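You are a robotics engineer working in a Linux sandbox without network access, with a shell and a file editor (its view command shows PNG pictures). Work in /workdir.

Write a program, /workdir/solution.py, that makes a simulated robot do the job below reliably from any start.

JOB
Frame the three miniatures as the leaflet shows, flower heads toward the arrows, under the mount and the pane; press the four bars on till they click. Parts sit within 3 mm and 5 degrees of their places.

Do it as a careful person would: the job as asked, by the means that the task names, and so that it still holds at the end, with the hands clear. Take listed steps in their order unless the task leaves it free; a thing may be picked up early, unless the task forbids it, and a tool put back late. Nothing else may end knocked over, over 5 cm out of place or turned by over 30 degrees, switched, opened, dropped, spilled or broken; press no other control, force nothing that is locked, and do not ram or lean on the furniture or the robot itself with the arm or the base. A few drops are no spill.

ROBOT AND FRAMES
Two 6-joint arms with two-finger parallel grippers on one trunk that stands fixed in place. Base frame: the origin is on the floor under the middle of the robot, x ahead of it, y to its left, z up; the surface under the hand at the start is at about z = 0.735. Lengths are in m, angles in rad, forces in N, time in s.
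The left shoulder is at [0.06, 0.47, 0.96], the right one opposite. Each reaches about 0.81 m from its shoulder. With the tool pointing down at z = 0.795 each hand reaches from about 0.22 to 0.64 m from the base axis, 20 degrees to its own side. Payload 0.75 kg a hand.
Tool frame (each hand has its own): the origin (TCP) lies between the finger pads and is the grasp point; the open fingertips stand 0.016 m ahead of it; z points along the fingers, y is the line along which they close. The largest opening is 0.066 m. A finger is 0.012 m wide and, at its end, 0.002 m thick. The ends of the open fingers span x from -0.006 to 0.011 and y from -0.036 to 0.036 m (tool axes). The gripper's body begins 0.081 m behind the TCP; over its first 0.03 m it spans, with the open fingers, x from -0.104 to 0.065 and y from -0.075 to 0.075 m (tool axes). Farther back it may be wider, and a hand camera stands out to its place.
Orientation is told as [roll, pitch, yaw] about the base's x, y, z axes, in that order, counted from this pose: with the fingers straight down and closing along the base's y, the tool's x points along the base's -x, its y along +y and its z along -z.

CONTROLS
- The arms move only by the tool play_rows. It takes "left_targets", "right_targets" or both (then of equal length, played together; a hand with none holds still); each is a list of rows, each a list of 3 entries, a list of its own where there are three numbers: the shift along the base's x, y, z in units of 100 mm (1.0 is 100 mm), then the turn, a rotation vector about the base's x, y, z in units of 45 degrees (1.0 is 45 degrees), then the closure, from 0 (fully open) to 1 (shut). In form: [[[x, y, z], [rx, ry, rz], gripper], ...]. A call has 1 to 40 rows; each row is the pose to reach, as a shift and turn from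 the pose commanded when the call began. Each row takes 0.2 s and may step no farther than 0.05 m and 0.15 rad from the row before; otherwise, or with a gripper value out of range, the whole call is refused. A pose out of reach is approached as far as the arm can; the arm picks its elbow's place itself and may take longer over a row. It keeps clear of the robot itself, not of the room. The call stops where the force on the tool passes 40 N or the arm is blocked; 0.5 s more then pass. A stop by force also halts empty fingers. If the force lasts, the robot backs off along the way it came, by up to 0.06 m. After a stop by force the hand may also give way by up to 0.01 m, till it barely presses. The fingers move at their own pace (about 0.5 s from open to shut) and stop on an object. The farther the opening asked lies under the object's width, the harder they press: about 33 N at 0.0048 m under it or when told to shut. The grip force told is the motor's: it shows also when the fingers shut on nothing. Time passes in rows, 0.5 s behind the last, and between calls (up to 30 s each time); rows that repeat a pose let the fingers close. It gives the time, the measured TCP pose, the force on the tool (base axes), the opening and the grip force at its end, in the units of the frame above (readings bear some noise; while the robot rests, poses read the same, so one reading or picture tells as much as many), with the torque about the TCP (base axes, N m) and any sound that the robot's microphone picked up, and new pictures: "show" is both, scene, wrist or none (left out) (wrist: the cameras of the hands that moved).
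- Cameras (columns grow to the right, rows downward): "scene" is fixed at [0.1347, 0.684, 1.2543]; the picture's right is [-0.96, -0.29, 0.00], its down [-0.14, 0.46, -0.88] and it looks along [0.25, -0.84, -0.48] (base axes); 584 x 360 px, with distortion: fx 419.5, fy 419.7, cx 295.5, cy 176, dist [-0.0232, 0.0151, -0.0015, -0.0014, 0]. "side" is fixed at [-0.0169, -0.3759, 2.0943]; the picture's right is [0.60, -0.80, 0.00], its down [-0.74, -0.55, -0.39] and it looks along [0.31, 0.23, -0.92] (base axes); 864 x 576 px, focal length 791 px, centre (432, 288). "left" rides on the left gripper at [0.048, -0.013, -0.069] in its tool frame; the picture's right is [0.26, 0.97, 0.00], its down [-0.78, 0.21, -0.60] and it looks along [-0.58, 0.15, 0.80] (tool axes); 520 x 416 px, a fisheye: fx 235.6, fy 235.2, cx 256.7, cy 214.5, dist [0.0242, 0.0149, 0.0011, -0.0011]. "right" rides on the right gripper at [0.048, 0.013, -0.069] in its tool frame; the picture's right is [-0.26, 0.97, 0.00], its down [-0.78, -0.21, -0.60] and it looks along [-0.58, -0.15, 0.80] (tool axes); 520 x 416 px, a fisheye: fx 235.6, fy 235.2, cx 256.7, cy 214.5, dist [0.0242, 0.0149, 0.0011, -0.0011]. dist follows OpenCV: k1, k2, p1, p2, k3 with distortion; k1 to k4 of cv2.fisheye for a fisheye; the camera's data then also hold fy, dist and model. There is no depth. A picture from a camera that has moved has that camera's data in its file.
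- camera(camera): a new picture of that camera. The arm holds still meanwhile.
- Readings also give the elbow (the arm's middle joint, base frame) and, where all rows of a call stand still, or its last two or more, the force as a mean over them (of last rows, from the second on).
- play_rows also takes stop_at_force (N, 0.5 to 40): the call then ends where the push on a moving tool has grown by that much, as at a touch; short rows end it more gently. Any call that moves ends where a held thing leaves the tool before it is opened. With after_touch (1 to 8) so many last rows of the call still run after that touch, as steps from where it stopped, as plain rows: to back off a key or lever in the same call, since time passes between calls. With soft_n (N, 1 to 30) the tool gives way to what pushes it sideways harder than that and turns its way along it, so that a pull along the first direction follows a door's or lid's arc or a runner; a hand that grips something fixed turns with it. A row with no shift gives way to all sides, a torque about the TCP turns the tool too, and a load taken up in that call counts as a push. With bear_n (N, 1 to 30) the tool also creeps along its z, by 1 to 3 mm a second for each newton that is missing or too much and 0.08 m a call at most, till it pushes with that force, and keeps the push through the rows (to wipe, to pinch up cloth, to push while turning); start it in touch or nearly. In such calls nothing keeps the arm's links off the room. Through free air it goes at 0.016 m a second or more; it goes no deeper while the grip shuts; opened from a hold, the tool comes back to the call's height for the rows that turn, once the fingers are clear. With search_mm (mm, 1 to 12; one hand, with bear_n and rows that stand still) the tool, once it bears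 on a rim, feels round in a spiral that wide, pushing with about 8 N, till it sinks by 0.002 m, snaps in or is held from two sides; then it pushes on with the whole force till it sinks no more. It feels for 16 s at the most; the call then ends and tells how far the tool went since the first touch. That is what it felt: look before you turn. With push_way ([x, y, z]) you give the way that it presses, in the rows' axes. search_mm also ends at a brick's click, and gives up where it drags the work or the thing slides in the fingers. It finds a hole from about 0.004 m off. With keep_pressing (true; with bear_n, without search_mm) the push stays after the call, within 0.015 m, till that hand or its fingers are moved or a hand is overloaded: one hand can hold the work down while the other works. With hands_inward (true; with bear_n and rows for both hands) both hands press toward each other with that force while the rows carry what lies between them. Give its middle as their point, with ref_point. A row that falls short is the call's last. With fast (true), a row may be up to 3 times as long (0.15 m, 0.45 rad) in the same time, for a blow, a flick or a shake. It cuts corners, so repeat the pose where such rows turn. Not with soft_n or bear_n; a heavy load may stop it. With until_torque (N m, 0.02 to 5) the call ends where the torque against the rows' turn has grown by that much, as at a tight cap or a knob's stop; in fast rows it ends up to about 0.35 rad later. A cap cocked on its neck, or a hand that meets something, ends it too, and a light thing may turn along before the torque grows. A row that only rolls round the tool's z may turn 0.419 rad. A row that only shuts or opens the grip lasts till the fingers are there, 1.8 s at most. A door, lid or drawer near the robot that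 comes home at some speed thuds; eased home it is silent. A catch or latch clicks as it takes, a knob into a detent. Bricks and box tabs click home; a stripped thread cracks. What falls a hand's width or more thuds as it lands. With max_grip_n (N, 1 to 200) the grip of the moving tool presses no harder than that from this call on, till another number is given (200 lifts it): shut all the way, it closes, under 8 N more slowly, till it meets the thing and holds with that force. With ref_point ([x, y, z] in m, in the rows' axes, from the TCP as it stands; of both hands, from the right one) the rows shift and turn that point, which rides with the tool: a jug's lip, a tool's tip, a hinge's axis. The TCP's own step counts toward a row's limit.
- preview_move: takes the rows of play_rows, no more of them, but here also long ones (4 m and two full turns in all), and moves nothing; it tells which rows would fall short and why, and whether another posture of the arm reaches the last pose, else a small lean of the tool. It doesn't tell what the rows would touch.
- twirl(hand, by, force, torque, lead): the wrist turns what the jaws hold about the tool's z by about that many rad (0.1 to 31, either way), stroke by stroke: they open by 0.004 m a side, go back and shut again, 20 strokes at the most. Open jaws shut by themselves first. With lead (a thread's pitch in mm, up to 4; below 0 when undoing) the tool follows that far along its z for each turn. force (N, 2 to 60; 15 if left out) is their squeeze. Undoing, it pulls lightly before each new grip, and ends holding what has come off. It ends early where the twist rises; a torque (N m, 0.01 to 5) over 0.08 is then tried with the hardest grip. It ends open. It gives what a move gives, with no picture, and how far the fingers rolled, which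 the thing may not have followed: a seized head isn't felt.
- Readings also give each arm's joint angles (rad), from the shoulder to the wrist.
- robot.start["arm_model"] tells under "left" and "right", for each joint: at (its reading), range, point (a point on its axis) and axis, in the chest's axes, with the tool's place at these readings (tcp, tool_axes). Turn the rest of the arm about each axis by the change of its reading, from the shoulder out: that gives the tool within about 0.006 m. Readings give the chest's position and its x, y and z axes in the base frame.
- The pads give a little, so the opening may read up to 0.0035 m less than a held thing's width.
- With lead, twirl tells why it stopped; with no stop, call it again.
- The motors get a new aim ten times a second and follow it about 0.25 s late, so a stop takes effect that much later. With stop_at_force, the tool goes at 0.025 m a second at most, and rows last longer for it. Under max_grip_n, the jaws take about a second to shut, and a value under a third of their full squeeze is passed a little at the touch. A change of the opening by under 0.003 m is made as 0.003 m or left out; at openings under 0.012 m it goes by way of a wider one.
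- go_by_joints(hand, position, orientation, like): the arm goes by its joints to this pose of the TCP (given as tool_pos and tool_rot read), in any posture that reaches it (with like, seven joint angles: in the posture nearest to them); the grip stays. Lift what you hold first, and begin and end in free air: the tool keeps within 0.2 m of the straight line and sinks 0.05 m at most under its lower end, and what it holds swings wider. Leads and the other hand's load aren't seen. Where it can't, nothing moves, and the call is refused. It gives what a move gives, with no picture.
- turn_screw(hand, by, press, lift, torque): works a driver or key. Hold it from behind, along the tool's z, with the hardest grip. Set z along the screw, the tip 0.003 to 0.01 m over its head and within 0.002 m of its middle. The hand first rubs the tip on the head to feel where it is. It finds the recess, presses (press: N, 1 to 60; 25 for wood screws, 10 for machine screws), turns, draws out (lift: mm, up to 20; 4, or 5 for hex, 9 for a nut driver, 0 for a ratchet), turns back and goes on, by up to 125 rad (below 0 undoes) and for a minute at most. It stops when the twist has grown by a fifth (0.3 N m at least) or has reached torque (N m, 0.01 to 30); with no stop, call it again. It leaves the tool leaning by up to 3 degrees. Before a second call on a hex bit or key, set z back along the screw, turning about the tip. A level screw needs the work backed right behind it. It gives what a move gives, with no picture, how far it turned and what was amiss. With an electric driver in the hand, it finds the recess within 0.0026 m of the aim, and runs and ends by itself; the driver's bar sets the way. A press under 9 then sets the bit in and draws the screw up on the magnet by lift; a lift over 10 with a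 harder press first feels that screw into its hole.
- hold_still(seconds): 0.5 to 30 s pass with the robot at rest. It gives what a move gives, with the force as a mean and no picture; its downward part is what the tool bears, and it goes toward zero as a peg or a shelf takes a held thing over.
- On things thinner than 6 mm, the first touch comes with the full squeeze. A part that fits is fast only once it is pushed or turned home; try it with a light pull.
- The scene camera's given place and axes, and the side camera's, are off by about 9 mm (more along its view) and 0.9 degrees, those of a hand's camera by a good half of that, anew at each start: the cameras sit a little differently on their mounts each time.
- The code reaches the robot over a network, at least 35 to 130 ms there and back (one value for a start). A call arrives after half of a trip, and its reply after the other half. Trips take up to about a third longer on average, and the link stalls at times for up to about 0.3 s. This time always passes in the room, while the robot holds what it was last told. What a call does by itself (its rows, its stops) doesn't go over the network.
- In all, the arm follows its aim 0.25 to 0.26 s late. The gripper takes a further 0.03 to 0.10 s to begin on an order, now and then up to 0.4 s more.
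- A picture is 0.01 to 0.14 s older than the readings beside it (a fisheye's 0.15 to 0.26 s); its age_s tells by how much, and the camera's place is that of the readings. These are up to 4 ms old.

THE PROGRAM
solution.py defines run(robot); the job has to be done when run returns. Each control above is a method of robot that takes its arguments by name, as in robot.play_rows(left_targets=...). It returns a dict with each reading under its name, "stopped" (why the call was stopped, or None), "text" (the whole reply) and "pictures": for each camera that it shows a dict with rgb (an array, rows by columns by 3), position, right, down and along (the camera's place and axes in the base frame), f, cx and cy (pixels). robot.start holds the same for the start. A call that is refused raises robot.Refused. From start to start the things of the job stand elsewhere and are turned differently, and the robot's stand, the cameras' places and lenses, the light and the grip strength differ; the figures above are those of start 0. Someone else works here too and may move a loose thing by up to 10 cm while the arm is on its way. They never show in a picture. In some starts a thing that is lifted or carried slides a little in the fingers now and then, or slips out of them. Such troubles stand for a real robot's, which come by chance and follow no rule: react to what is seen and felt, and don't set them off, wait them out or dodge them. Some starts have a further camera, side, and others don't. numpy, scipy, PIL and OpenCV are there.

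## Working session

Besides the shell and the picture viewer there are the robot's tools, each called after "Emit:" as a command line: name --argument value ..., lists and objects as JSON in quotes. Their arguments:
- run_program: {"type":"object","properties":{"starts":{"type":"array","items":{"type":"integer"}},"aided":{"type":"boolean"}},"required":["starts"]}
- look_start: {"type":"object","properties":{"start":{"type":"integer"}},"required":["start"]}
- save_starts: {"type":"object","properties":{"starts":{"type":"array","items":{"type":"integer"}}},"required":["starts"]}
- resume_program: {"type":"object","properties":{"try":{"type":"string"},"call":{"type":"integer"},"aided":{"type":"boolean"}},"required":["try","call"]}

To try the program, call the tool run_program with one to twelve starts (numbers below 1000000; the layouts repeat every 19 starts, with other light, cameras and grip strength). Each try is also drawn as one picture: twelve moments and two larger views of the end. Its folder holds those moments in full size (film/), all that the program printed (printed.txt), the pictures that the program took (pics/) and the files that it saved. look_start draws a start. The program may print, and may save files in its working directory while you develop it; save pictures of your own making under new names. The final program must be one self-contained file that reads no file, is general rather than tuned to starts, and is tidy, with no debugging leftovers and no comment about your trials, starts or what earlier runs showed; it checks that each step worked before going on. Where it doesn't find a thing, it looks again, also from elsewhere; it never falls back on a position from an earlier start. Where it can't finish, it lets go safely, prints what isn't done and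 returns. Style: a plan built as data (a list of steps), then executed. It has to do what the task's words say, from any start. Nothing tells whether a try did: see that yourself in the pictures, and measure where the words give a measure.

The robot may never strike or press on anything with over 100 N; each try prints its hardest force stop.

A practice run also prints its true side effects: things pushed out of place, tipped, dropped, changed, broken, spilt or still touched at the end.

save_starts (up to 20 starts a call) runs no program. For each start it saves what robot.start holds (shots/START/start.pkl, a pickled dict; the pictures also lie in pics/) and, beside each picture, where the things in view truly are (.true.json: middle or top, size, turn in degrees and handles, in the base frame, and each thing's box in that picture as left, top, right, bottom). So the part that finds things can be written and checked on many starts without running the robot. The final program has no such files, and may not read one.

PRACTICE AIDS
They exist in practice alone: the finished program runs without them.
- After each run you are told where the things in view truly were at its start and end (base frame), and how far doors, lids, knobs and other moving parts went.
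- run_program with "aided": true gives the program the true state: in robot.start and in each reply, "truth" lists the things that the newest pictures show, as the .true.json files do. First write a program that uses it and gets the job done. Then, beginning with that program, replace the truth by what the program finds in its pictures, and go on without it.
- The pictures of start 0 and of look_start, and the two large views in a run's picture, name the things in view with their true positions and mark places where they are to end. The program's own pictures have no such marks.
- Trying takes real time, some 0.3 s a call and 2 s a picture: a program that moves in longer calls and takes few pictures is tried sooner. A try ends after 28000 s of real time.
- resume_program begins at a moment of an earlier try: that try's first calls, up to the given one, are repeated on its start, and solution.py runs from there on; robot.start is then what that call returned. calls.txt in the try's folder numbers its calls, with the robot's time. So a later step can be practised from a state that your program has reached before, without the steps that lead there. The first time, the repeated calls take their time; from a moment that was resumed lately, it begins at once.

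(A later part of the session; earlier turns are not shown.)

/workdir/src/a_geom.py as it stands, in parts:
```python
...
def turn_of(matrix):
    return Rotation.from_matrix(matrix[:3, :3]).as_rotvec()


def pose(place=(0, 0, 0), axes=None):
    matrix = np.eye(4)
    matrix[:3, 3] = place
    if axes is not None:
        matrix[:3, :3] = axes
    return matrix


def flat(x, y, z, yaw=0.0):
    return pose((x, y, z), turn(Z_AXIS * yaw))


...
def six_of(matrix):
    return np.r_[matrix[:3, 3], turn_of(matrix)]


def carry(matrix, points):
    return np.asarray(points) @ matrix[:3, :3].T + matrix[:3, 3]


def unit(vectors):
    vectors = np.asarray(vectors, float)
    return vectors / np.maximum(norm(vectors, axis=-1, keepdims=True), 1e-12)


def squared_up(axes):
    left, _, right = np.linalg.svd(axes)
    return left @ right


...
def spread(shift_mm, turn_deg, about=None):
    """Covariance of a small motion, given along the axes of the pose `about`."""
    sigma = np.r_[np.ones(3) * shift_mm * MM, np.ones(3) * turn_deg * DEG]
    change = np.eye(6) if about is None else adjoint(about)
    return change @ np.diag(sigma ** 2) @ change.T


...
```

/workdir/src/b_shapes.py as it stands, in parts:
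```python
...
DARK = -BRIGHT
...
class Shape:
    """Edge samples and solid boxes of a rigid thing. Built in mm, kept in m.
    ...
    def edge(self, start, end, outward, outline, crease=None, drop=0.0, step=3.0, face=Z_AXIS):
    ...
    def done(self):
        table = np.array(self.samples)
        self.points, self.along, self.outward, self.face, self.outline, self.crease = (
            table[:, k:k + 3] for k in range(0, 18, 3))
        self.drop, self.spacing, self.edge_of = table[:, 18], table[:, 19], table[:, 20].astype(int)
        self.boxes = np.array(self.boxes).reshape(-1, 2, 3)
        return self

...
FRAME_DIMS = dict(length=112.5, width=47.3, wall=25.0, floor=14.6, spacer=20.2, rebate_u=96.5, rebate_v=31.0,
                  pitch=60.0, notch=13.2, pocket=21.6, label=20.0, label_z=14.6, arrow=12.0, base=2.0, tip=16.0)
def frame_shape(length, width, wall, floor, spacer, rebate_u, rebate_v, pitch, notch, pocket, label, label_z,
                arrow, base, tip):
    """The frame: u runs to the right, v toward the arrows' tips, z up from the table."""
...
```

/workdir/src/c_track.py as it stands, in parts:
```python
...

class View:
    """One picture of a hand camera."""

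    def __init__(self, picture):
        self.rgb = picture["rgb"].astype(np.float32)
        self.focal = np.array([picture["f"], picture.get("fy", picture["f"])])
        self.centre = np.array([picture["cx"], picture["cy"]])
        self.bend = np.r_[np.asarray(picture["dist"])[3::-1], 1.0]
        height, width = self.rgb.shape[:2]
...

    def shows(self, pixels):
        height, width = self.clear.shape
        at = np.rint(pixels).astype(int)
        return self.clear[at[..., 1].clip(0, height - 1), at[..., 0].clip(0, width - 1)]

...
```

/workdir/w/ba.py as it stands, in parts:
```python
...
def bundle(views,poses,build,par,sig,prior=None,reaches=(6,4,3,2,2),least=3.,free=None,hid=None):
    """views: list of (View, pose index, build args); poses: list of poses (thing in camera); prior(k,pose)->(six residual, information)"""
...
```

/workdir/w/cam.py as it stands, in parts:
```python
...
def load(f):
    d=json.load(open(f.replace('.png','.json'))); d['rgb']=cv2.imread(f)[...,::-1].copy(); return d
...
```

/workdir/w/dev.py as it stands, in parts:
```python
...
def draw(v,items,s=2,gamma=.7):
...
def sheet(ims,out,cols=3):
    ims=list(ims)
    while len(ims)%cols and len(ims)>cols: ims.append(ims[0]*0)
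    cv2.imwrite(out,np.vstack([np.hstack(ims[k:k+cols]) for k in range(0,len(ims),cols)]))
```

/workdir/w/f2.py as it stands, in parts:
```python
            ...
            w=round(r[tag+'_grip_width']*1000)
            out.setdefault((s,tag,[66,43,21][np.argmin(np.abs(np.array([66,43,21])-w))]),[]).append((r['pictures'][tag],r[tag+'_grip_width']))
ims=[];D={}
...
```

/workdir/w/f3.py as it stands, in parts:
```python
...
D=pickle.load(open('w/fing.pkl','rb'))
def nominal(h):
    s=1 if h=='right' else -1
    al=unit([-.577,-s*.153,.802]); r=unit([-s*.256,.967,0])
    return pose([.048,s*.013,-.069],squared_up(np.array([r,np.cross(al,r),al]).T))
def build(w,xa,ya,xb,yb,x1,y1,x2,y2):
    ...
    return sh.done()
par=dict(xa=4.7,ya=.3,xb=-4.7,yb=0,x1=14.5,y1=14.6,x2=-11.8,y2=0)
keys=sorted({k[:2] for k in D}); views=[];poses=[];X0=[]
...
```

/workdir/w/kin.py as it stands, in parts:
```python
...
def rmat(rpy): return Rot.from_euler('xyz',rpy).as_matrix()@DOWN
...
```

View /workdir/w/a.png

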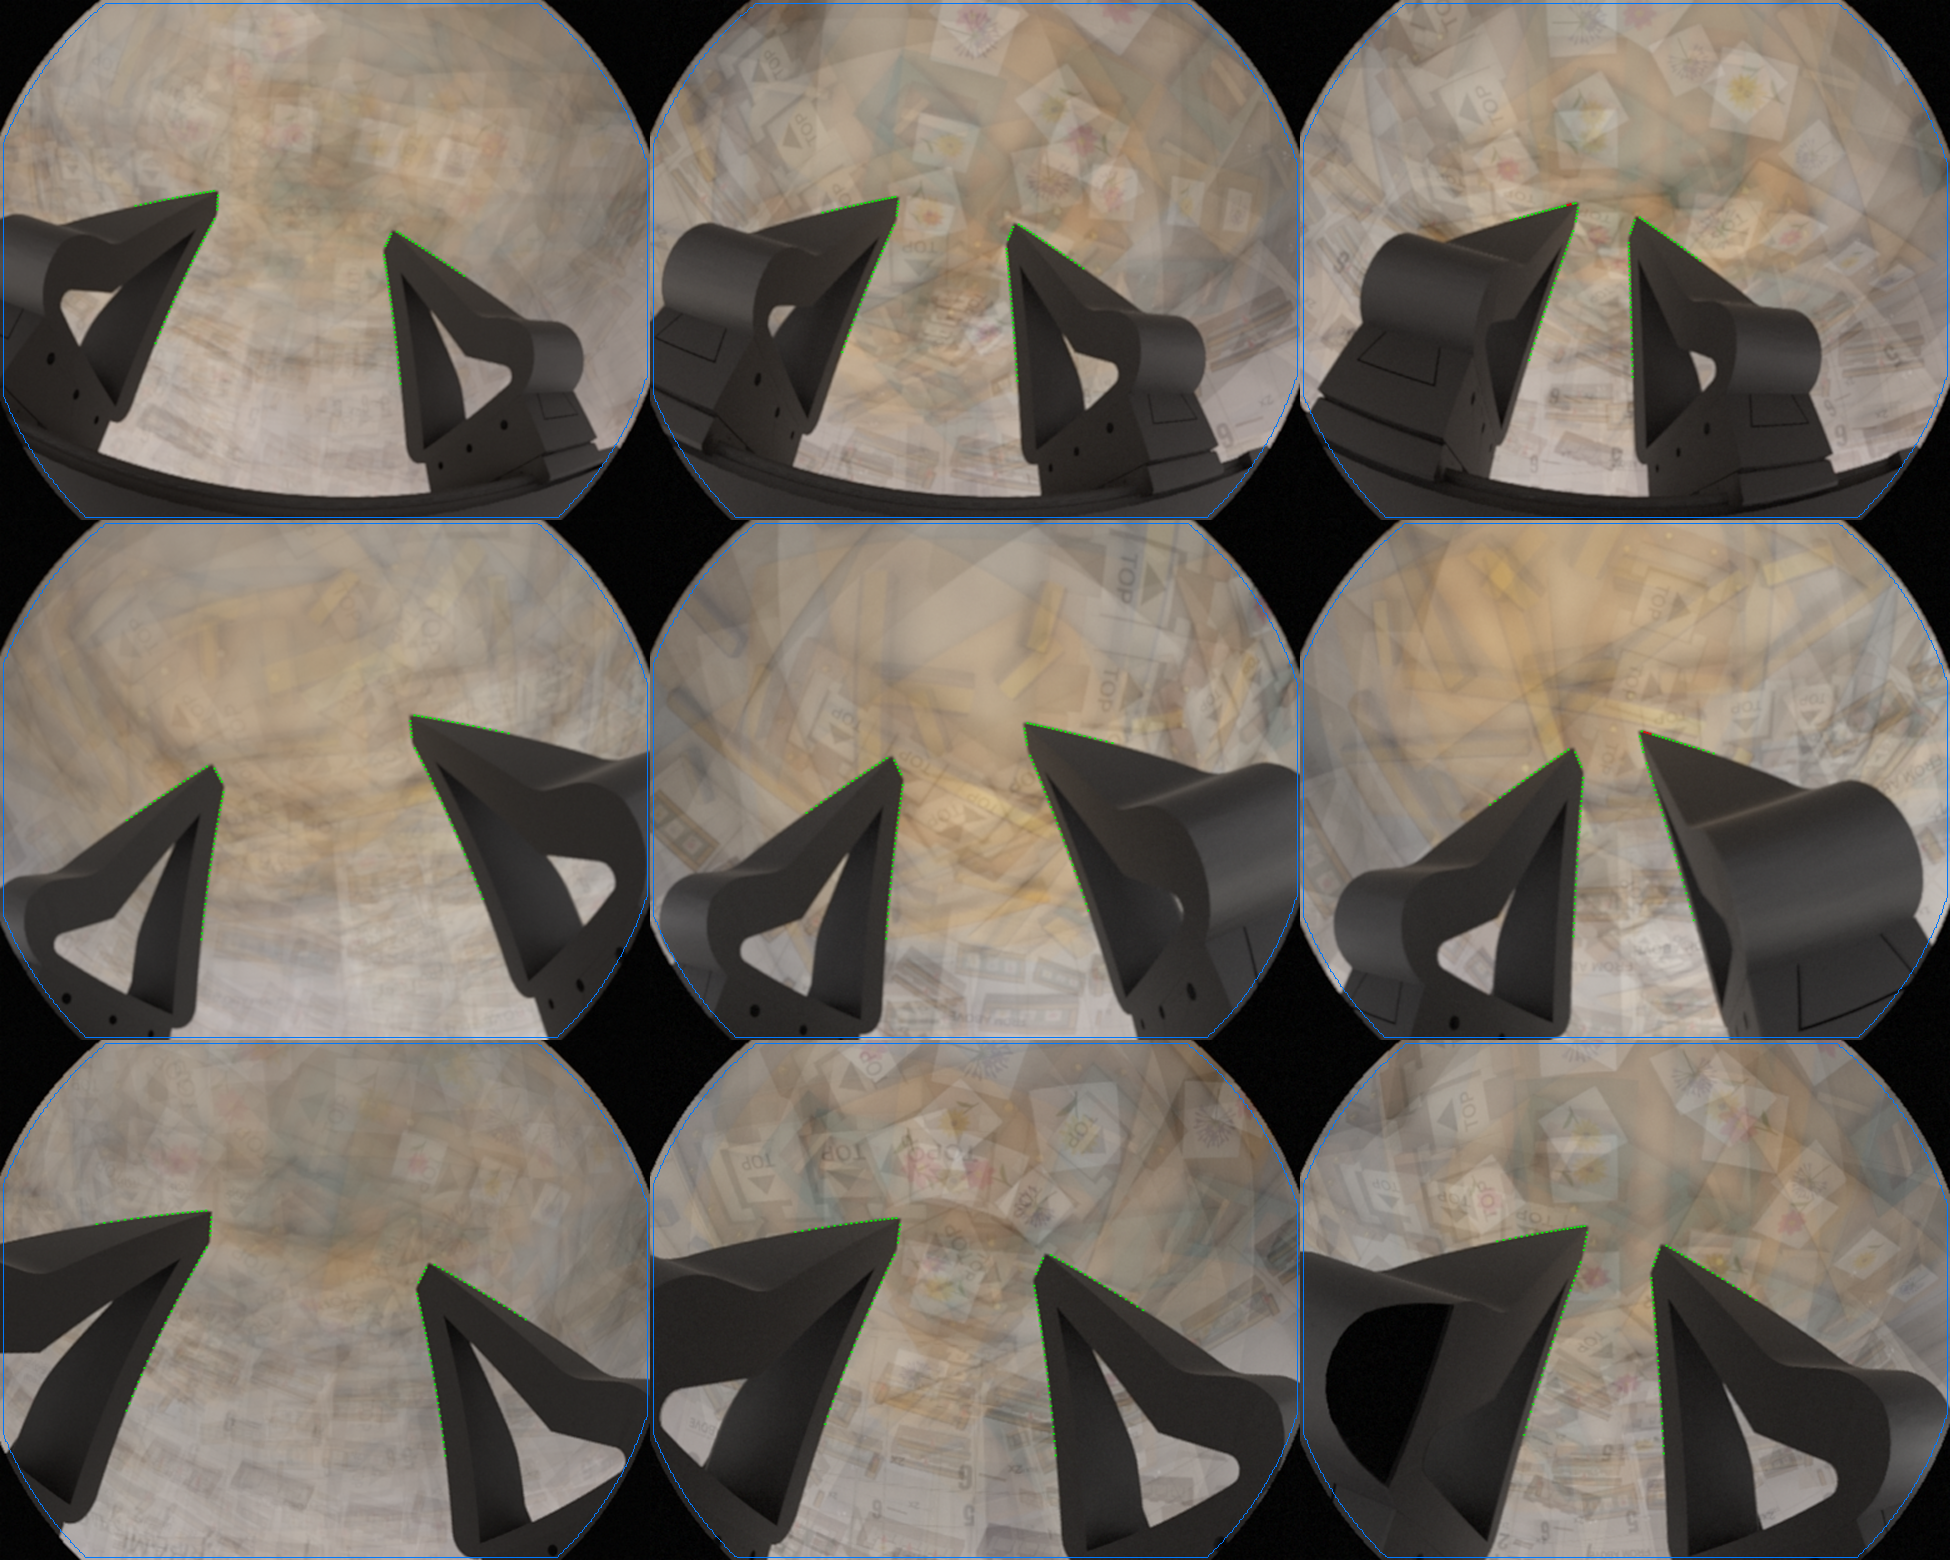

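```bash
cd /workdir; cat > w/f4.py <<'E'
src=open('/workdir/w/f3.py').read()
exec(src[:src.index("par=dict")])
par={'xa':4.92,'ya':.19,'xb':-5.18,'yb':-.06,'x1':12.38,'y1':20.86,'x2':-23.58,'y2':5.13}
keys=sorted({k[:2] for k in D}); views=[];poses=[];X0=[];names=[]
cov=lambda X: spread([5,5,9],.5,inv(X))
for i,k in enumerate(keys):
    X=inv(nominal(k[1])); X0.append(X); v=View(D[k+(66,)][0]); names.append(k)
    f=v.fit(build(66,**par),X,cov(X),least=8); poses.append(f.pose)
    for w in(66,43,21): views.append((View(D[k+(w,)][0]),i,(D[k+(w,)][1]*1e3,)))
for s in range(20):
    st=pickle.load(open(f'shots/{s}/start.pkl','rb'))
    for h in('left','right'):
        X=inv(nominal(h)); v=View(st['pictures'][h]); f=v.fit(build(66,**par),X,cov(X),least=6)
        print(s,h,f.found,round(f.share,2),round(f.error,2),(inv(f.pose)[:3,3]-inv(X)[:3,3])*1e3, (X@inv(f.pose))[:3,3]*1e3,turn_of(inv(f.pose)@X)/DEG)
        if f.share>.7 and s not in(1,8,15): views.append((v,len(poses),(66,))); poses.append(f.pose); X0.append(X); names.append((s,h))
prior=lambda k,p:(six_of(inv(X0[k])@p),inv(cov(X0[k])))
par,E=bundle(views,poses,build,par,{'*':5},prior,least=6,reaches=(3,2,2))
o=np.array([(inv(p)[:3,3]-inv(x)[:3,3])*1e3 for p,x in zip(poses,X0)]); print(len(o),o.mean(0),o.std(0))
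o=np.array([(x@inv(p))[:3,3]*1e3 for p,x in zip(poses,X0)]); print(o.mean(0),o.std(0))
pickle.dump((dict(zip(names,poses)),par),open('w/eyes.pkl','wb'))
E
python3 w/f4.py
```

```text
0 left 104 0.97 0.2 [-6.51 -1.34  4.44] [-2.97  2.12  7.12] [-0.46 -0.14  0.  ]
0 right 104 0.97 0.18 [-5.59 -0.15  3.03] [1.29 2.56 5.67] [ 0.45 -0.18  0.09]
1 left 99 0.98 0.14 [  1.89   5.84 -11.36] [ 6.13  6.52 -9.31] [-0.32 -0.16  0.3 ]
1 right 103 0.97 0.17 [-4.49  1.92  3.02] [3.   1.28 4.72] [-0.52  0.07  0.12]
2 left 106 1.0 0.16 [-1.85  0.19  2.41] [-0.29  0.03  3.03] [-0.42 -0.48  0.29]
2 right 103 0.97 0.18 [-5.12  1.78  2.82] [3.03 1.92 4.94] [-0.29 -0.28  0.22]
3 left 100 0.97 0.15 [ 3.35 -0.23 -4.74] [ 0.64  0.19 -5.77] [ 0.13 -0.06 -0.25]
3 right 101 0.96 0.21 [-7.12 -3.97 -3.86] [-2.01  8.64  1.62] [ 0.    0.27 -0.47]
4 left 100 1.0 0.17 [ 6.54 -6.81 -6.45] [-4.91 -2.62 -9.99] [-0.34  0.25 -0.22]
4 right 100 0.96 0.16 [-5.95  2.51 -5.07] [ 3.95  7.12 -1.02] [ 0.35 -0.35 -0.35]
5 left 96 0.91 0.17 [-7.99 -2.54  1.76] [-4.5   4.62  5.63] [ 0.08 -0.19 -0.51]
5 right 101 0.98 0.17 [-1.67  6.9  -3.98] [ 7.1   2.26 -3.28] [ 0.25 -0.24  0.09]
6 left 98 0.96 0.19 [ 0.06 -3.26 -6.35] [-3.13  3.08 -5.63] [ 0.14 -0.14 -0.59]
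6 right 98 0.96 0.19 [ 1.31  1.54 -7.05] [ 1.16  2.87 -6.65] [ 0.26 -0.24  0.01]
7 left 103 1.0 0.17 [ 1.23 -6.63 -3.98] [-6.1   0.06 -4.91] [-0.26 -0.15 -0.11]
7 right 107 1.0 0.15 [-9.02 -3.62  2.51] [-1.19  6.24  7.77] [-0.23  0.12  0.41]
8 left 106 0.99 0.13 [-12.58   3.26   7.17] [-0.07  6.15 13.51] [-0.36 -0.12  0.19]
8 right 98 0.97 0.17 [ -1.93  -3.19 -11.05] [-2.59  8.74 -7.26] [ 0.27 -0.25  0.25]
9 left 102 1.0 0.14 [ 3.79  0.07 -6.92] [ 1.04  1.21 -7.73] [-0.53 -0.06 -0.08]
9 right 104 0.99 0.17 [-3.73  2.67 -0.57] [3.54 2.69 1.28] [ 0.29 -0.35 -0.39]
10 left 105 0.99 0.15 [-0.34  3.57  0.64] [3.37 0.61 1.26] [-0.24 -0.32 -0.2 ]
10 right 107 1.0 0.14 [-10.06  -0.15   4.31] [2.43 5.26 9.29] [ 0.33 -0.23 -0.58]
11 left 92 0.87 0.2 [-10.46  -3.08   0.74] [-5.65  7.04  6.16] [ 0.23 -0.2   0.09]
11 right 103 0.98 0.24 [-1.57  0.76  0.01] [1.14 1.06 0.8 ] [-0.31  0.19  0.17]
12 left 104 0.97 0.21 [-2.27  3.44  6.43] [ 2.75 -1.38  6.99] [-0.03 -0.03  0.12]
12 right 103 0.98 0.17 [ 3.24 -0.96 -0.26] [-1.75 -2.16 -1.93] [ 0.53 -0.35 -0.08]
13 left 103 0.99 0.16 [ 1.06 -2.4  -3.28] [-2.05  0.64 -3.61] [ 0.08 -0.12 -0.38]
13 right 103 0.96 0.17 [-8.43  2.4   4.51] [4.48 3.35 8.12] [-0.03 -0.22  0.58]
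14 left 105 1.0 0.15 [-7.07 -0.98 -0.86] [-2.76  5.8   3.24] [-0.39 -0.04  0.02]
14 right 106 0.99 0.18 [-12.07   2.77   4.42] [ 5.77  6.15 10.09] [0.08 0.08 0.05]
15 left 107 1.0 0.15 [-11.16   0.28   2.66] [-2.58  7.12  8.62] [-0.14  0.28  0.18]
15 right 105 0.98 0.14 [-2.32 -2.22  3.43] [-1.55  0.21  4.43] [ 0.12 -0.06 -0.08]
16 left 106 0.99 0.18 [-10.55   5.03   3.59] [2.16 7.07 9.74] [ 0.19 -0.27 -0.2 ]
16 right 106 0.99 0.16 [-7.77 -5.26  3.52] [-3.09  5.    8.11] [ 0.22 -0.45  0.12]
17 left 102 0.96 0.19 [-6.15 -1.96  1.81] [-3.47  3.28  4.7 ] [-0.58  0.15  0.26]
17 right 101 0.95 0.18 [-12.83  -0.1    3.3 ] [ 3.19  8.   10.07] [-0.41 -0.2  -0.06]
18 left 99 0.99 0.14 [  2.42   1.71 -10.88] [ 2.28  4.97 -9.86] [ 0.16  0.19 -0.2 ]
18 right 103 0.95 0.15 [-9.61 -1.83 19.93] [ 0.69 -4.07 21.81] [0.05 0.16 0.02]
19 left 97 0.91 0.23 [-10.43  -0.85   6.78] [-3.49  3.87 11.33] [ 0.02 -0.69 -0.18]
19 right 100 1.0 0.19 [ 6.83 -1.97 -9.14] [ -3.65   0.56 -10.97] [ 0.4  -0.46 -0.07]
reach 3 n 5569 median 0.086 <.5 0.975
reach 2 n 5558 median 0.081 <.5 0.976
reach 2 n 5558 median 0.081 <.5 0.977
{'xa': (8.89, 0.86), 'ya': (0.2, 0.04), 'xb': (-1.34, 0.86), 'yb': (-0.02, 0.03), 'x1': (16.38, 0.85), 'y1': (20.3, 0.21), 'x2': (-19.78, 0.85), 'y2': (5.11, 0.04)}
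40 [-0.44 -0.19 -0.13] [5.42 3.19 6.05]
[0.01 0.37 0.11] [3.19 3.23 7.46]
```

```bash
cd /workdir; cat > w/f5.py <<'E'
exec(open('/workdir/w/dev.py').read())
from scipy.optimize import minimize
D=pickle.load(open('w/fing.pkl','rb')); eyes,par=pickle.load(open('w/eyes.pkl','rb'))
sh=pose([.0008,0,0])
items=[]
for k,(d,w) in D.items():
    v=View(d); px=np.stack(np.meshgrid(np.arange(0,520,3),np.arange(0,416,3)),-1); g=v.rgb[::3,::3].mean(2); ok=v.lens[::3,::3]
    X=inv(eyes[k[:2]]@sh); rays=v.rays(px[ok])@X[:3,:3].T
    items.append((rays.astype(np.float32),g[ok]<55,X[:3,3]*1e3,w*1e3,ok,v,k))
def solids(cx,cz,r,yi,yo,bx,bz,byi,byo,fx,fz,body):
    A=np.array([8.1,.2,16]);B=np.array([-2.1,0,16]);P1=np.array([15.6,20.3,-25]);P2=np.array([-20.6,5.1,-35])
    z=-36; a=A+(P1-A)*(16-z)/41; b=B+(P2-B)*(16-fz)/51
    blade=[A,B,a,(a[0],5.2,z),b,(b[0],yo,fz)]
    bulge=[(cx+r*np.cos(t),y,cz+r*np.sin(t)) for t in np.arange(8)*np.pi/4+np.pi/8 for y in(yi,yo)]+[b,(b[0],yo,fz)]
    base=[(cx,y,cz) for y in(byi,yo)]+[(bx,y,-81) for y in(byi,byo)]+[(fx,y,zz) for y in(byi,byo) for zz in(fz,-81)]
    return [np.array(s,float) for s in(blade,bulge,base)]
def depth(rays,eye,w,S,body):
    best=np.full(len(rays),9.,np.float32)
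    allS=[(s+[0,w/2,0])*[1,side,1] for s in S for side in(-1,1)]+[np.array([(x,y,z) for x in(-60,40) for y in(-75,75) for z in(body,-120)],float)]
    for s in allS:
        eq=ConvexHull(np.vstack([[0,0,0],unit(s-eye)])).equations; eq=eq[np.abs(eq[:,3])<1e-9,:3]
        if len(eq): best=np.minimum(best,(rays@eq.T.astype(np.float32)).max(1))
    return best*235
p0=dict(cx=26,cz=-45,r=9,yi=6,yo=27,bx=30,bz=-81,byi=8,byo=35,fx=-25,fz=-55,body=-85)
def cost(x):
    p=dict(zip(p0,x)); S=solids(**p); c=0
    for rays,dark,eye,w,ok,v,k in items:
        d=depth(rays,eye,w,S,p['body']); s=1/(1+np.exp(np.clip(d,-20,20)))
        c+=(4*dark*(1-s)+(~dark)*s).sum()
    return c/len(items)
t=time.time(); r=minimize(cost,list(p0.values()),method='L-BFGS-B',options=dict(eps=.05,maxiter=45)); p=dict(zip(p0,r.x)); print(time.time()-t,r.fun,{k:round(float(x),1) for k,x in p.items()})
S=solids(**p); print(S); ims=[]
for rays,dark,eye,w,ok,v,k in items[:6]+items[12:]:
    X=inv(eyes[k[:2]]@sh); R=v.rays(np.stack(np.meshgrid(np.arange(520),np.arange(416)),-1)).reshape(-1,3)@X[:3,:3].T
    v.clear=v.lens&(depth(R,eye,w,S,p['body']).reshape(416,520)>1); ims.append(draw(v,[],1,.5))
sheet(ims,'w/a.png')
E
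python3 w/f5.py
```

```text
125.32103776931763 941.2461782992915 {'cx': 16.8, 'cz': -49.0, 'r': 9.9, 'yi': 8.2, 'yo': 28.1, 'bx': 24.5, 'bz': -81.0, 'byi': 17.2, 'byo': 21.3, 'fx': -122.5, 'fz': -84.1, 'body': -78.3}
[array([[  8.1 ,   0.2 ,  16.  ],
       [ -2.1 ,   0.  ,  16.  ],
       [ 17.61,  25.69, -36.  ],
       [ 17.61,   5.2 , -36.  ],
       [-38.42,  10.01, -84.13],
       [-38.42,  28.09, -84.13]]), array([[ 25.85,   8.2 , -45.2 ],
       [ 25.85,  28.09, -45.2 ],
       [ 20.52,   8.2 , -39.87],
       [ 20.52,  28.09, -39.87],
       [ 12.98,   8.2 , -39.87],
       [ 12.98,  28.09, -39.87],
       [  7.65,   8.2 , -45.2 ],
       [  7.65,  28.09, -45.2 ],
       [  7.65,   8.2 , -52.74],
       [  7.65,  28.09, -52.74],
       [ 12.98,   8.2 , -58.07],
       [ 12.98,  28.09, -58.07],
       [ 20.52,   8.2 , -58.07],
       [ 20.52,  28.09, -58.07],
       [ 25.85,   8.2 , -52.74],
       [ 25.85,  28.09, -52.74],
       [-38.42,  10.01, -84.13],
       [-38.42,  28.09, -84.13]]), array([[  16.75,   17.19,  -48.97],
       [  16.75,   28.09,  -48.97],
       [  24.53,   17.19,  -81.  ],
       [  24.53,   21.29,  -81.  ],
       [-122.51,   17.19,  -84.13],
       [-122.51,   17.19,  -81.  ],
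       [-122.51,   21.29,  -84.13],
       [-122.51,   21.29,  -81.  ]])]
```

View /workdir/w/a.png

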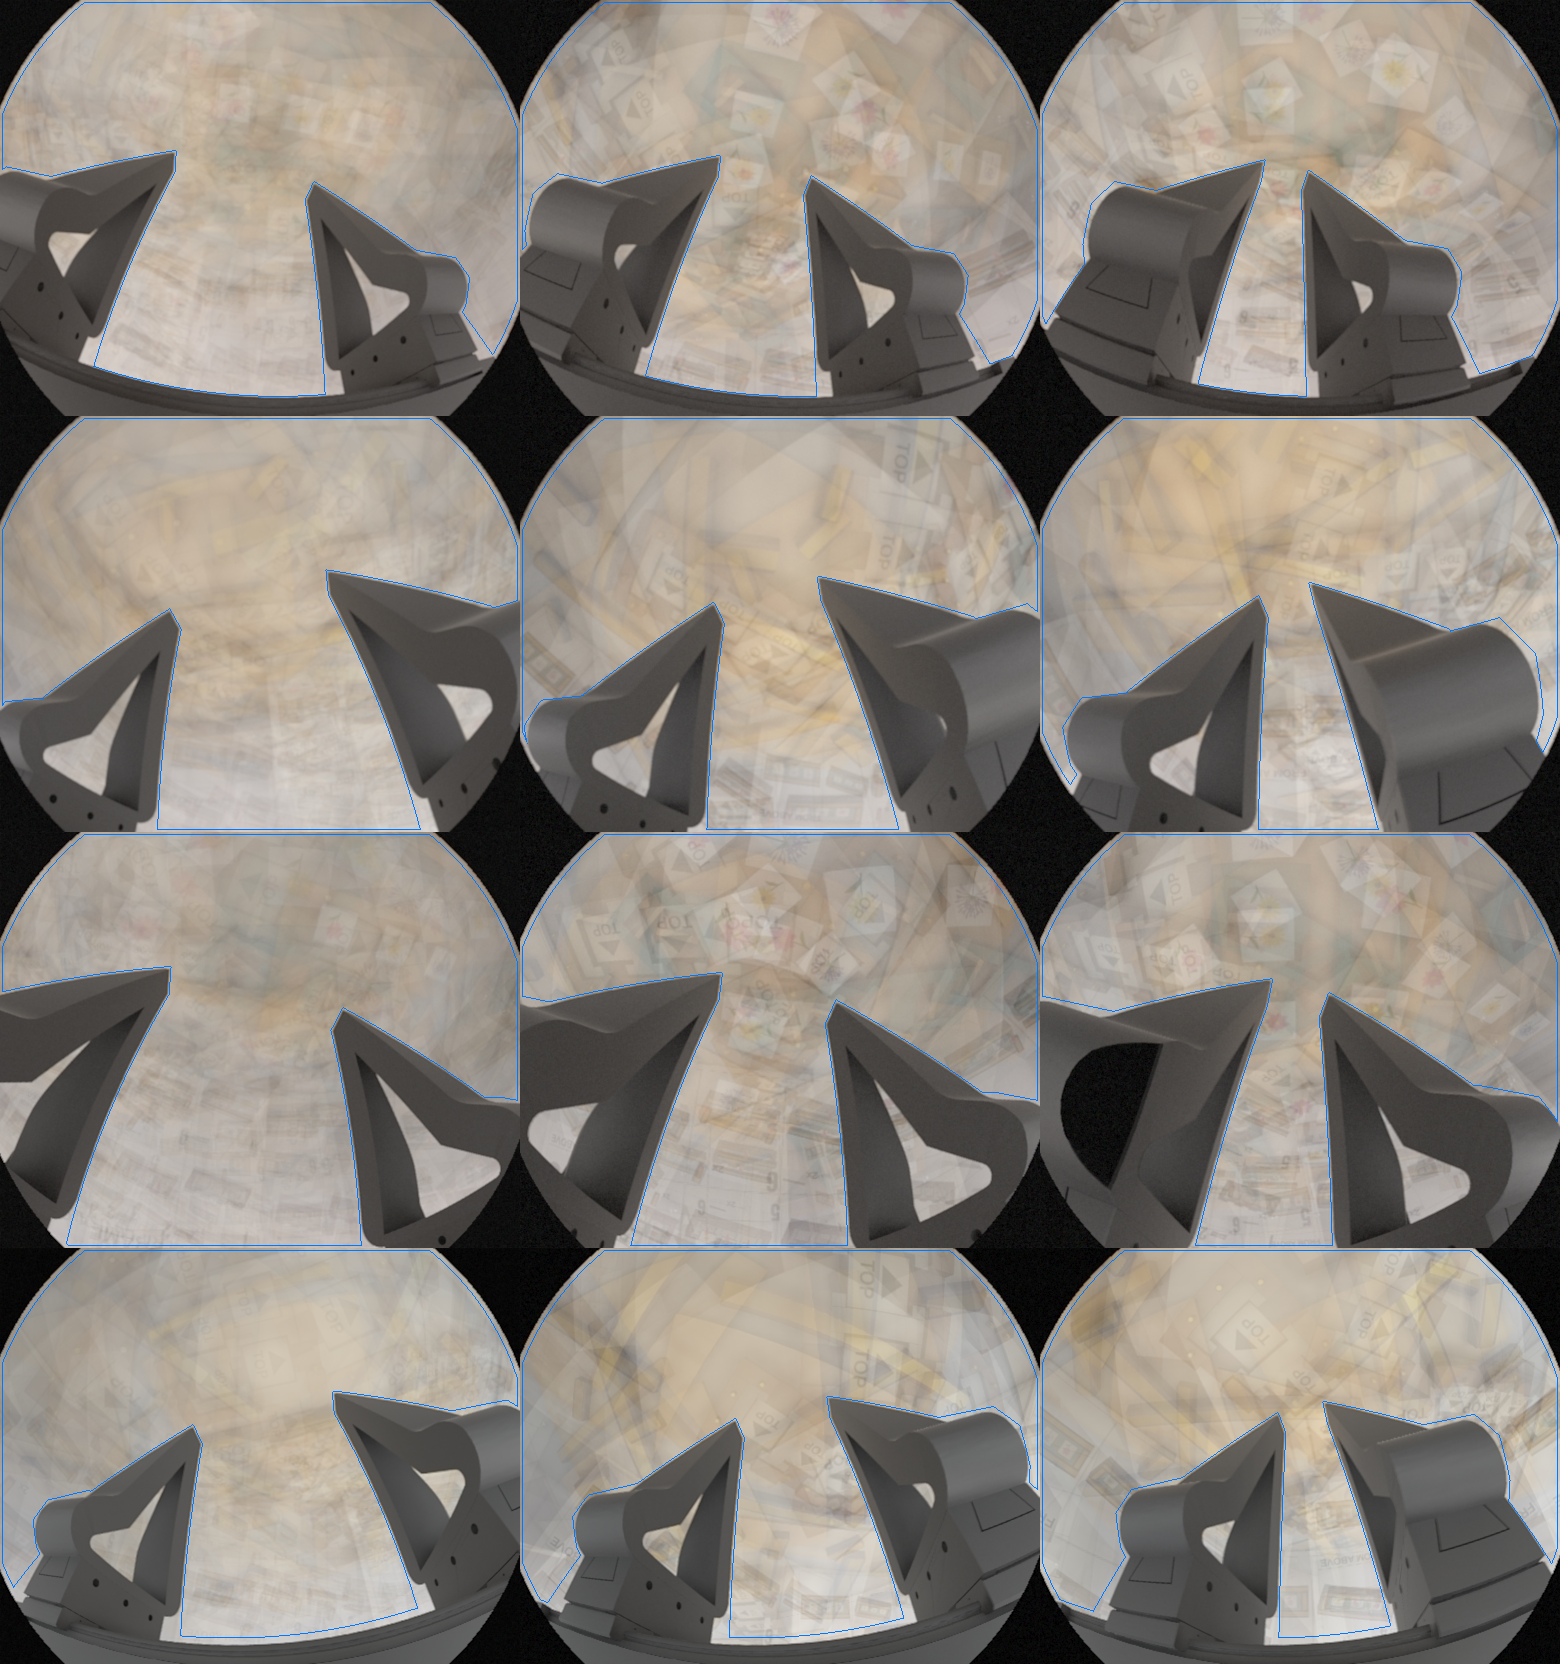

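```bash
cd /workdir; cat >> src/b_shapes.py <<'E'

FINGERTIPS = np.array([3.0, 0.0, 16.0]) * MM
FINGER_SOLIDS = [np.array(corners) * MM for corners in (
    [(8.1, 0.2, 16), (-2.1, 0, 16), (17.6, 25.7, -36), (17.6, 5.2, -36), (-38.4, 10, -84), (-38.4, 28, -84)],
    [(x, y, z) for x, z in ((25.9, -45.2), (20.5, -39.9), (13, -39.9), (25.9, -52.7), (-38.4, -84)) for y in (8.2, 28)],
    [(x, y, z) for x, z in ((17, -49), (25, -81), (-38, -81)) for y in (12, 28)])]
PALM_SOLID = np.array(list(itertools.product((-60, 40), (-75, 75), (-78.3, -120)))) * MM


def fingers_shape(opening):
    """The outlines of both fingers as the hand's camera sees them, in the tool's frame."""
    shape = Shape()
    facing = unit([0.5, 0, -0.8])
    for side in (-1, 1):
        near, far, back, belly = (np.array([x, side * (opening / MM / 2 + y), z]) for x, y, z in (
            (8.1, 0.2, 16), (-2.1, 0, 16), (14.1, 16.3, -16.8), (-20.6, 5.1, -35)))
        shape.edge(near, back, unit([0.3, side, 0.4]), DARK, step=1.7, face=facing)
        shape.edge(far, belly, unit([-0.3, -side, 0]), DARK, step=1.7, face=facing)
        shape.edge(near, far, -side * Y_AXIS, DARK, step=1.5, face=facing)
    return shape.done()
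E
python3 - <<'E'
import re
s=open('/workdir/src/c_track.py').read()
a=s.index('class View:'); b=s.index('    def shows(')
new='''class Lens:
    """A hand's fisheye camera: its projection and its place in the tool's frame."""

    def __init__(self, picture, tool):
        self.focal = np.array([picture["f"], picture.get("fy", picture["f"])])
        self.centre = np.array([picture["cx"], picture["cy"]])
        self.bend = np.r_[np.asarray(picture["dist"])[3::-1], 1.0]
        axes = squared_up(np.array([picture["right"], picture["down"], picture["along"]]).T)
        self.nominal = self.mount = inv(tool) @ pose(picture["position"], axes)
        height, width = picture["rgb"].shape[:2]
        grid = np.stack(np.meshgrid(np.arange(width), np.arange(height)), -1)
        radius = norm(grid - self.centre, axis=2)
        lit = cv2.blur(picture["rgb"].max(2), (5, 5)) > 20
        self.circle = radius < np.percentile(radius[lit], 99.9) - 5
        self.circle[:2] = self.circle[-2:] = self.circle[:, :2] = self.circle[:, -2:] = False
        self.all_rays = self.rays(grid).astype(np.float32)
        self.masks = {}

    def project(self, points):
        off_axis = np.hypot(points[..., 0], points[..., 1])
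        angle = np.arctan2(off_axis, points[..., 2])
        scale = angle * np.polyval(self.bend, angle ** 2) / np.maximum(off_axis, 1e-12)
        return points[..., :2] * scale[..., None] * self.focal + self.centre

    def rays(self, pixels):
        bent = (np.asarray(pixels, float) - self.centre) / self.focal
        angle = length = norm(bent, axis=-1, keepdims=True)
        for _ in range(6):
            angle = length / np.polyval(self.bend, angle ** 2)
        return np.concatenate([unit(bent) * np.sin(angle), np.cos(angle)], -1)

    def calibrate(self, rgb, opening):
        """Finds where the camera truly sits from the fingers' outlines. Tells whether they were found."""
        tool = inv(self.nominal)
        fit = View(self, rgb).fit(fingers_shape(opening), tool, spread([4, 4, 9], 0.4, self.nominal), least=6)
        if fit.share > 0.7:
            self.mount, self.masks = inv(fit.pose), {}
        return fit.share > 0.7

    def covered(self, corners, margin):
        """The pixels behind the convex hull of some points, given in the camera's frame."""
        planes = ConvexHull(np.vstack([np.zeros(3), unit(corners)])).equations
        planes = planes[np.abs(planes[:, 3]) < 1e-9, :3].astype(np.float32)
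        inside = np.full(self.circle.shape, len(planes) > 0)
        for plane in planes:
            inside &= self.all_rays @ plane < margin / self.focal[0]
        return inside

    def beside_fingers(self, opening):
        key = round(opening / (0.4 * MM))
        if key not in self.masks:
            solids = [(solid + Y_AXIS * key * 0.2 * MM) * [1, side, 1] for solid in FINGER_SOLIDS for side in (-1, 1)]
            hidden = [self.covered(carry(inv(self.mount), solid), 3) for solid in solids + [PALM_SOLID]]
            self.masks[key] = self.circle & ~np.any(hidden, 0)
        return self.masks[key]


class View:
    """One picture of a hand camera. With an opening given, the fingers are masked."""

    def __init__(self, lens, rgb, opening=None):
        self.lens, self.project = lens, lens.project
        self.rgb = rgb.astype(np.float32)
        self.clear = lens.circle if opening is None else lens.beside_fingers(opening)
        self.slopes = None

'''
open('/workdir/src/c_track.py','w').write(s[:a]+new+s[b:])
E
cat >> w/dev.py <<'E'
def toolpose(r,h): return pose(r[h+'_tool_pos'],rmat(r[h+'_tool_rot']))
def lenses(st):
    o={}
    for h in('left','right'):
        o[h]=Lens(st['pictures'][h],toolpose(st,h)); assert o[h].calibrate(st['pictures'][h]['rgb'],st[h+'_grip_width'])
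    return o
E
cat > w/t2.py <<'E'
exec(open('/workdir/w/dev.py').read()); exec(open('/workdir/w/ba.py').read())
FR=frame_shape(**FRAME_DIMS); views=[];poses=[]
for s in(1,15,8):
    L=pickle.load(open(f'runs/004_start{s}/log.pkl','rb')); st=L[0][2]; tr={t['name']:t for t in st['truth']}; ls=lenses(st)
    print([t for t in st['truth']][:1])
    t=tr['triple picture frame']; F=flat(*t['centre'][:2],0.735,t['yaw']*DEG)
    for tag,cmd,r in L:
        if tag in('left','right'):
            v=View(ls[tag],r['pictures'][tag]['rgb'],r[tag+'_grip_width']); X=inv(toolpose(r,tag)@ls[tag].mount)@F
            if norm(X[:3,3])>.26: continue
            f=v.fit(FR,X,spread(8,2.5,inv(X)))
            print(s,tag,f.found,round(f.share,2),round(f.error,2),round(norm(X[:3,3]),2))
            if f.found>60 and f.share>.6: views.append((v,len(poses),())); poses.append(f.pose)
par,E=bundle(views,poses,frame_shape,FRAME_DIMS,{'*':1,'length':.01},reaches=(3,2,2,1.5))
sh=frame_shape(**par)
for e in sorted(E):
    i=np.flatnonzero(sh.edge_of==e)
    if len(E[e])>30: print(e,sh.points[i].mean(0)*1e3,sh.outward[i[0]],len(E[e]),np.percentile(E[e],[25,50,75]))
sheet([draw(v,[(sh,poses[k])],1.8) for v,k,a in views[3:60:14]][:4],'w/a.png',2)
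E
python3 w/t2.py
```

```text
[{'name': 'triple picture frame', 'centre': [0.404, -0.03, 0.751], 'size': [0.225, 0.095, 0.031], 'yaw': -85.0, 'tilt': 0, 'foot_top_z': [0.735, 0.766]}]
1 left 321 0.89 0.36 0.23
1 left 361 0.87 0.35 0.25
1 left 322 0.9 0.31 0.24
1 left 286 0.9 0.31 0.23
1 left 327 0.93 0.36 0.23
1 left 175 0.84 0.36 0.25
1 left 324 0.97 0.34 0.24
1 left 431 0.93 0.28 0.22
1 left 384 0.9 0.27 0.22
1 left 351 0.93 0.28 0.24
1 left 307 0.99 0.3 0.19
1 left 212 1.0 0.21 0.22
1 left 337 0.9 0.27 0.23
1 right 329 1.0 0.28 0.21
1 right 208 0.84 0.34 0.13
1 right 313 0.95 0.36 0.18
1 right 374 0.98 0.25 0.22
1 right 490 0.98 0.35 0.22
1 right 361 0.95 0.4 0.2
1 right 315 0.86 0.31 0.2
1 right 390 0.98 0.29 0.25
1 right 363 0.97 0.34 0.2
1 right 400 0.98 0.31 0.21
1 right 432 0.96 0.29 0.23
1 right 264 0.94 0.29 0.21
1 right 489 0.97 0.27 0.22
1 right 378 0.86 0.38 0.21
1 right 0 0.0 9.0 0.24
[{'name': 'triple picture frame', 'centre': [0.405, 0.017, 0.751], 'size': [0.225, 0.095, 0.031], 'yaw': -76.0, 'tilt': 0, 'foot_top_z': [0.735, 0.766]}]
15 left 415 0.95 0.39 0.22
15 left 409 0.88 0.37 0.23
15 left 454 0.93 0.31 0.22
15 left 219 0.96 0.3 0.22
15 left 397 0.97 0.31 0.21
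15 left 355 0.87 0.32 0.21
15 left 268 0.94 0.3 0.24
15 left 213 0.89 0.38 0.23
15 left 413 0.98 0.28 0.22
15 left 303 0.94 0.29 0.19
15 left 399 0.99 0.25 0.2
15 left 315 0.98 0.32 0.22
15 left 190 0.93 0.35 0.17
15 left 206 1.0 0.19 0.21
15 right 268 1.0 0.31 0.19
15 right 416 1.0 0.24 0.22
15 right 357 0.95 0.32 0.22
15 right 301 0.99 0.32 0.18
15 right 478 0.95 0.31 0.2
15 right 415 1.0 0.22 0.24
15 right 352 0.99 0.23 0.2
15 right 186 0.99 0.24 0.21
15 right 294 0.98 0.29 0.22
15 right 418 0.99 0.23 0.23
15 right 296 1.0 0.23 0.21
15 right 395 0.95 0.25 0.24
[{'name': 'triple picture frame', 'centre': [0.395, 0.066, 0.751], 'size': [0.225, 0.095, 0.031], 'yaw': -88.0, 'tilt': 0, 'foot_top_z': [0.735, 0.766]}]
8 left 400 0.95 0.33 0.21
8 left 436 0.95 0.28 0.23
8 left 479 0.91 0.28 0.22
8 left 247 0.93 0.26 0.22
8 left 369 0.96 0.31 0.21
8 left 412 0.9 0.25 0.2
8 left 425 0.86 0.26 0.19
8 left 346 0.96 0.28 0.23
8 left 345 0.93 0.23 0.22
8 left 328 0.95 0.29 0.19
8 left 402 0.91 0.24 0.2
8 left 298 0.94 0.27 0.22
8 left 215 0.97 0.3 0.16
8 left 185 1.0 0.18 0.21
8 right 221 0.96 0.26 0.2
8 right 419 1.0 0.24 0.24
8 right 349 0.85 0.33 0.18
8 right 291 0.96 0.28 0.24
8 right 444 0.96 0.25 0.2
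8 right 262 0.98 0.19 0.21
8 right 237 0.98 0.3 0.23
8 right 285 0.96 0.26 0.21
8 right 336 0.99 0.28 0.2
8 right 340 0.99 0.28 0.21
8 right 352 0.89 0.26 0.22
8 right 380 0.93 0.26 0.21
8 right 332 0.97 0.25 0.24
8 right 0 0.0 9.0 0.25
reach 3 n 33082 median 0.13 <.5 0.913Traceback (most recent call last):
  File "/workdir/w/t2.py", line 14, in <module>
    par,E=bundle(views,poses,frame_shape,FRAME_DIMS,{'*':1,'length':.01},reaches=(3,2,2,1.5))
          ~~~~~~^^^^^^^^^^^^^^^^^^^^^^^^^^^^^^^^^^^^^^^^^^^^^^^^^^^^^^^^^^^^^^^^^^^^^^^^^^^^^
  File "<string>", line 20, in bundle
  File "<string>", line 18, in shp
  File "/workdir/src/b_shapes.py", line 81, in frame_shape
    sides="u" * (u0 > -length) + "U" * (u1 < length))
          ~~~~^~~~~~~~~~~~~~~~
TypeError: can't multiply sequence by non-int of type 'numpy.bool'
```

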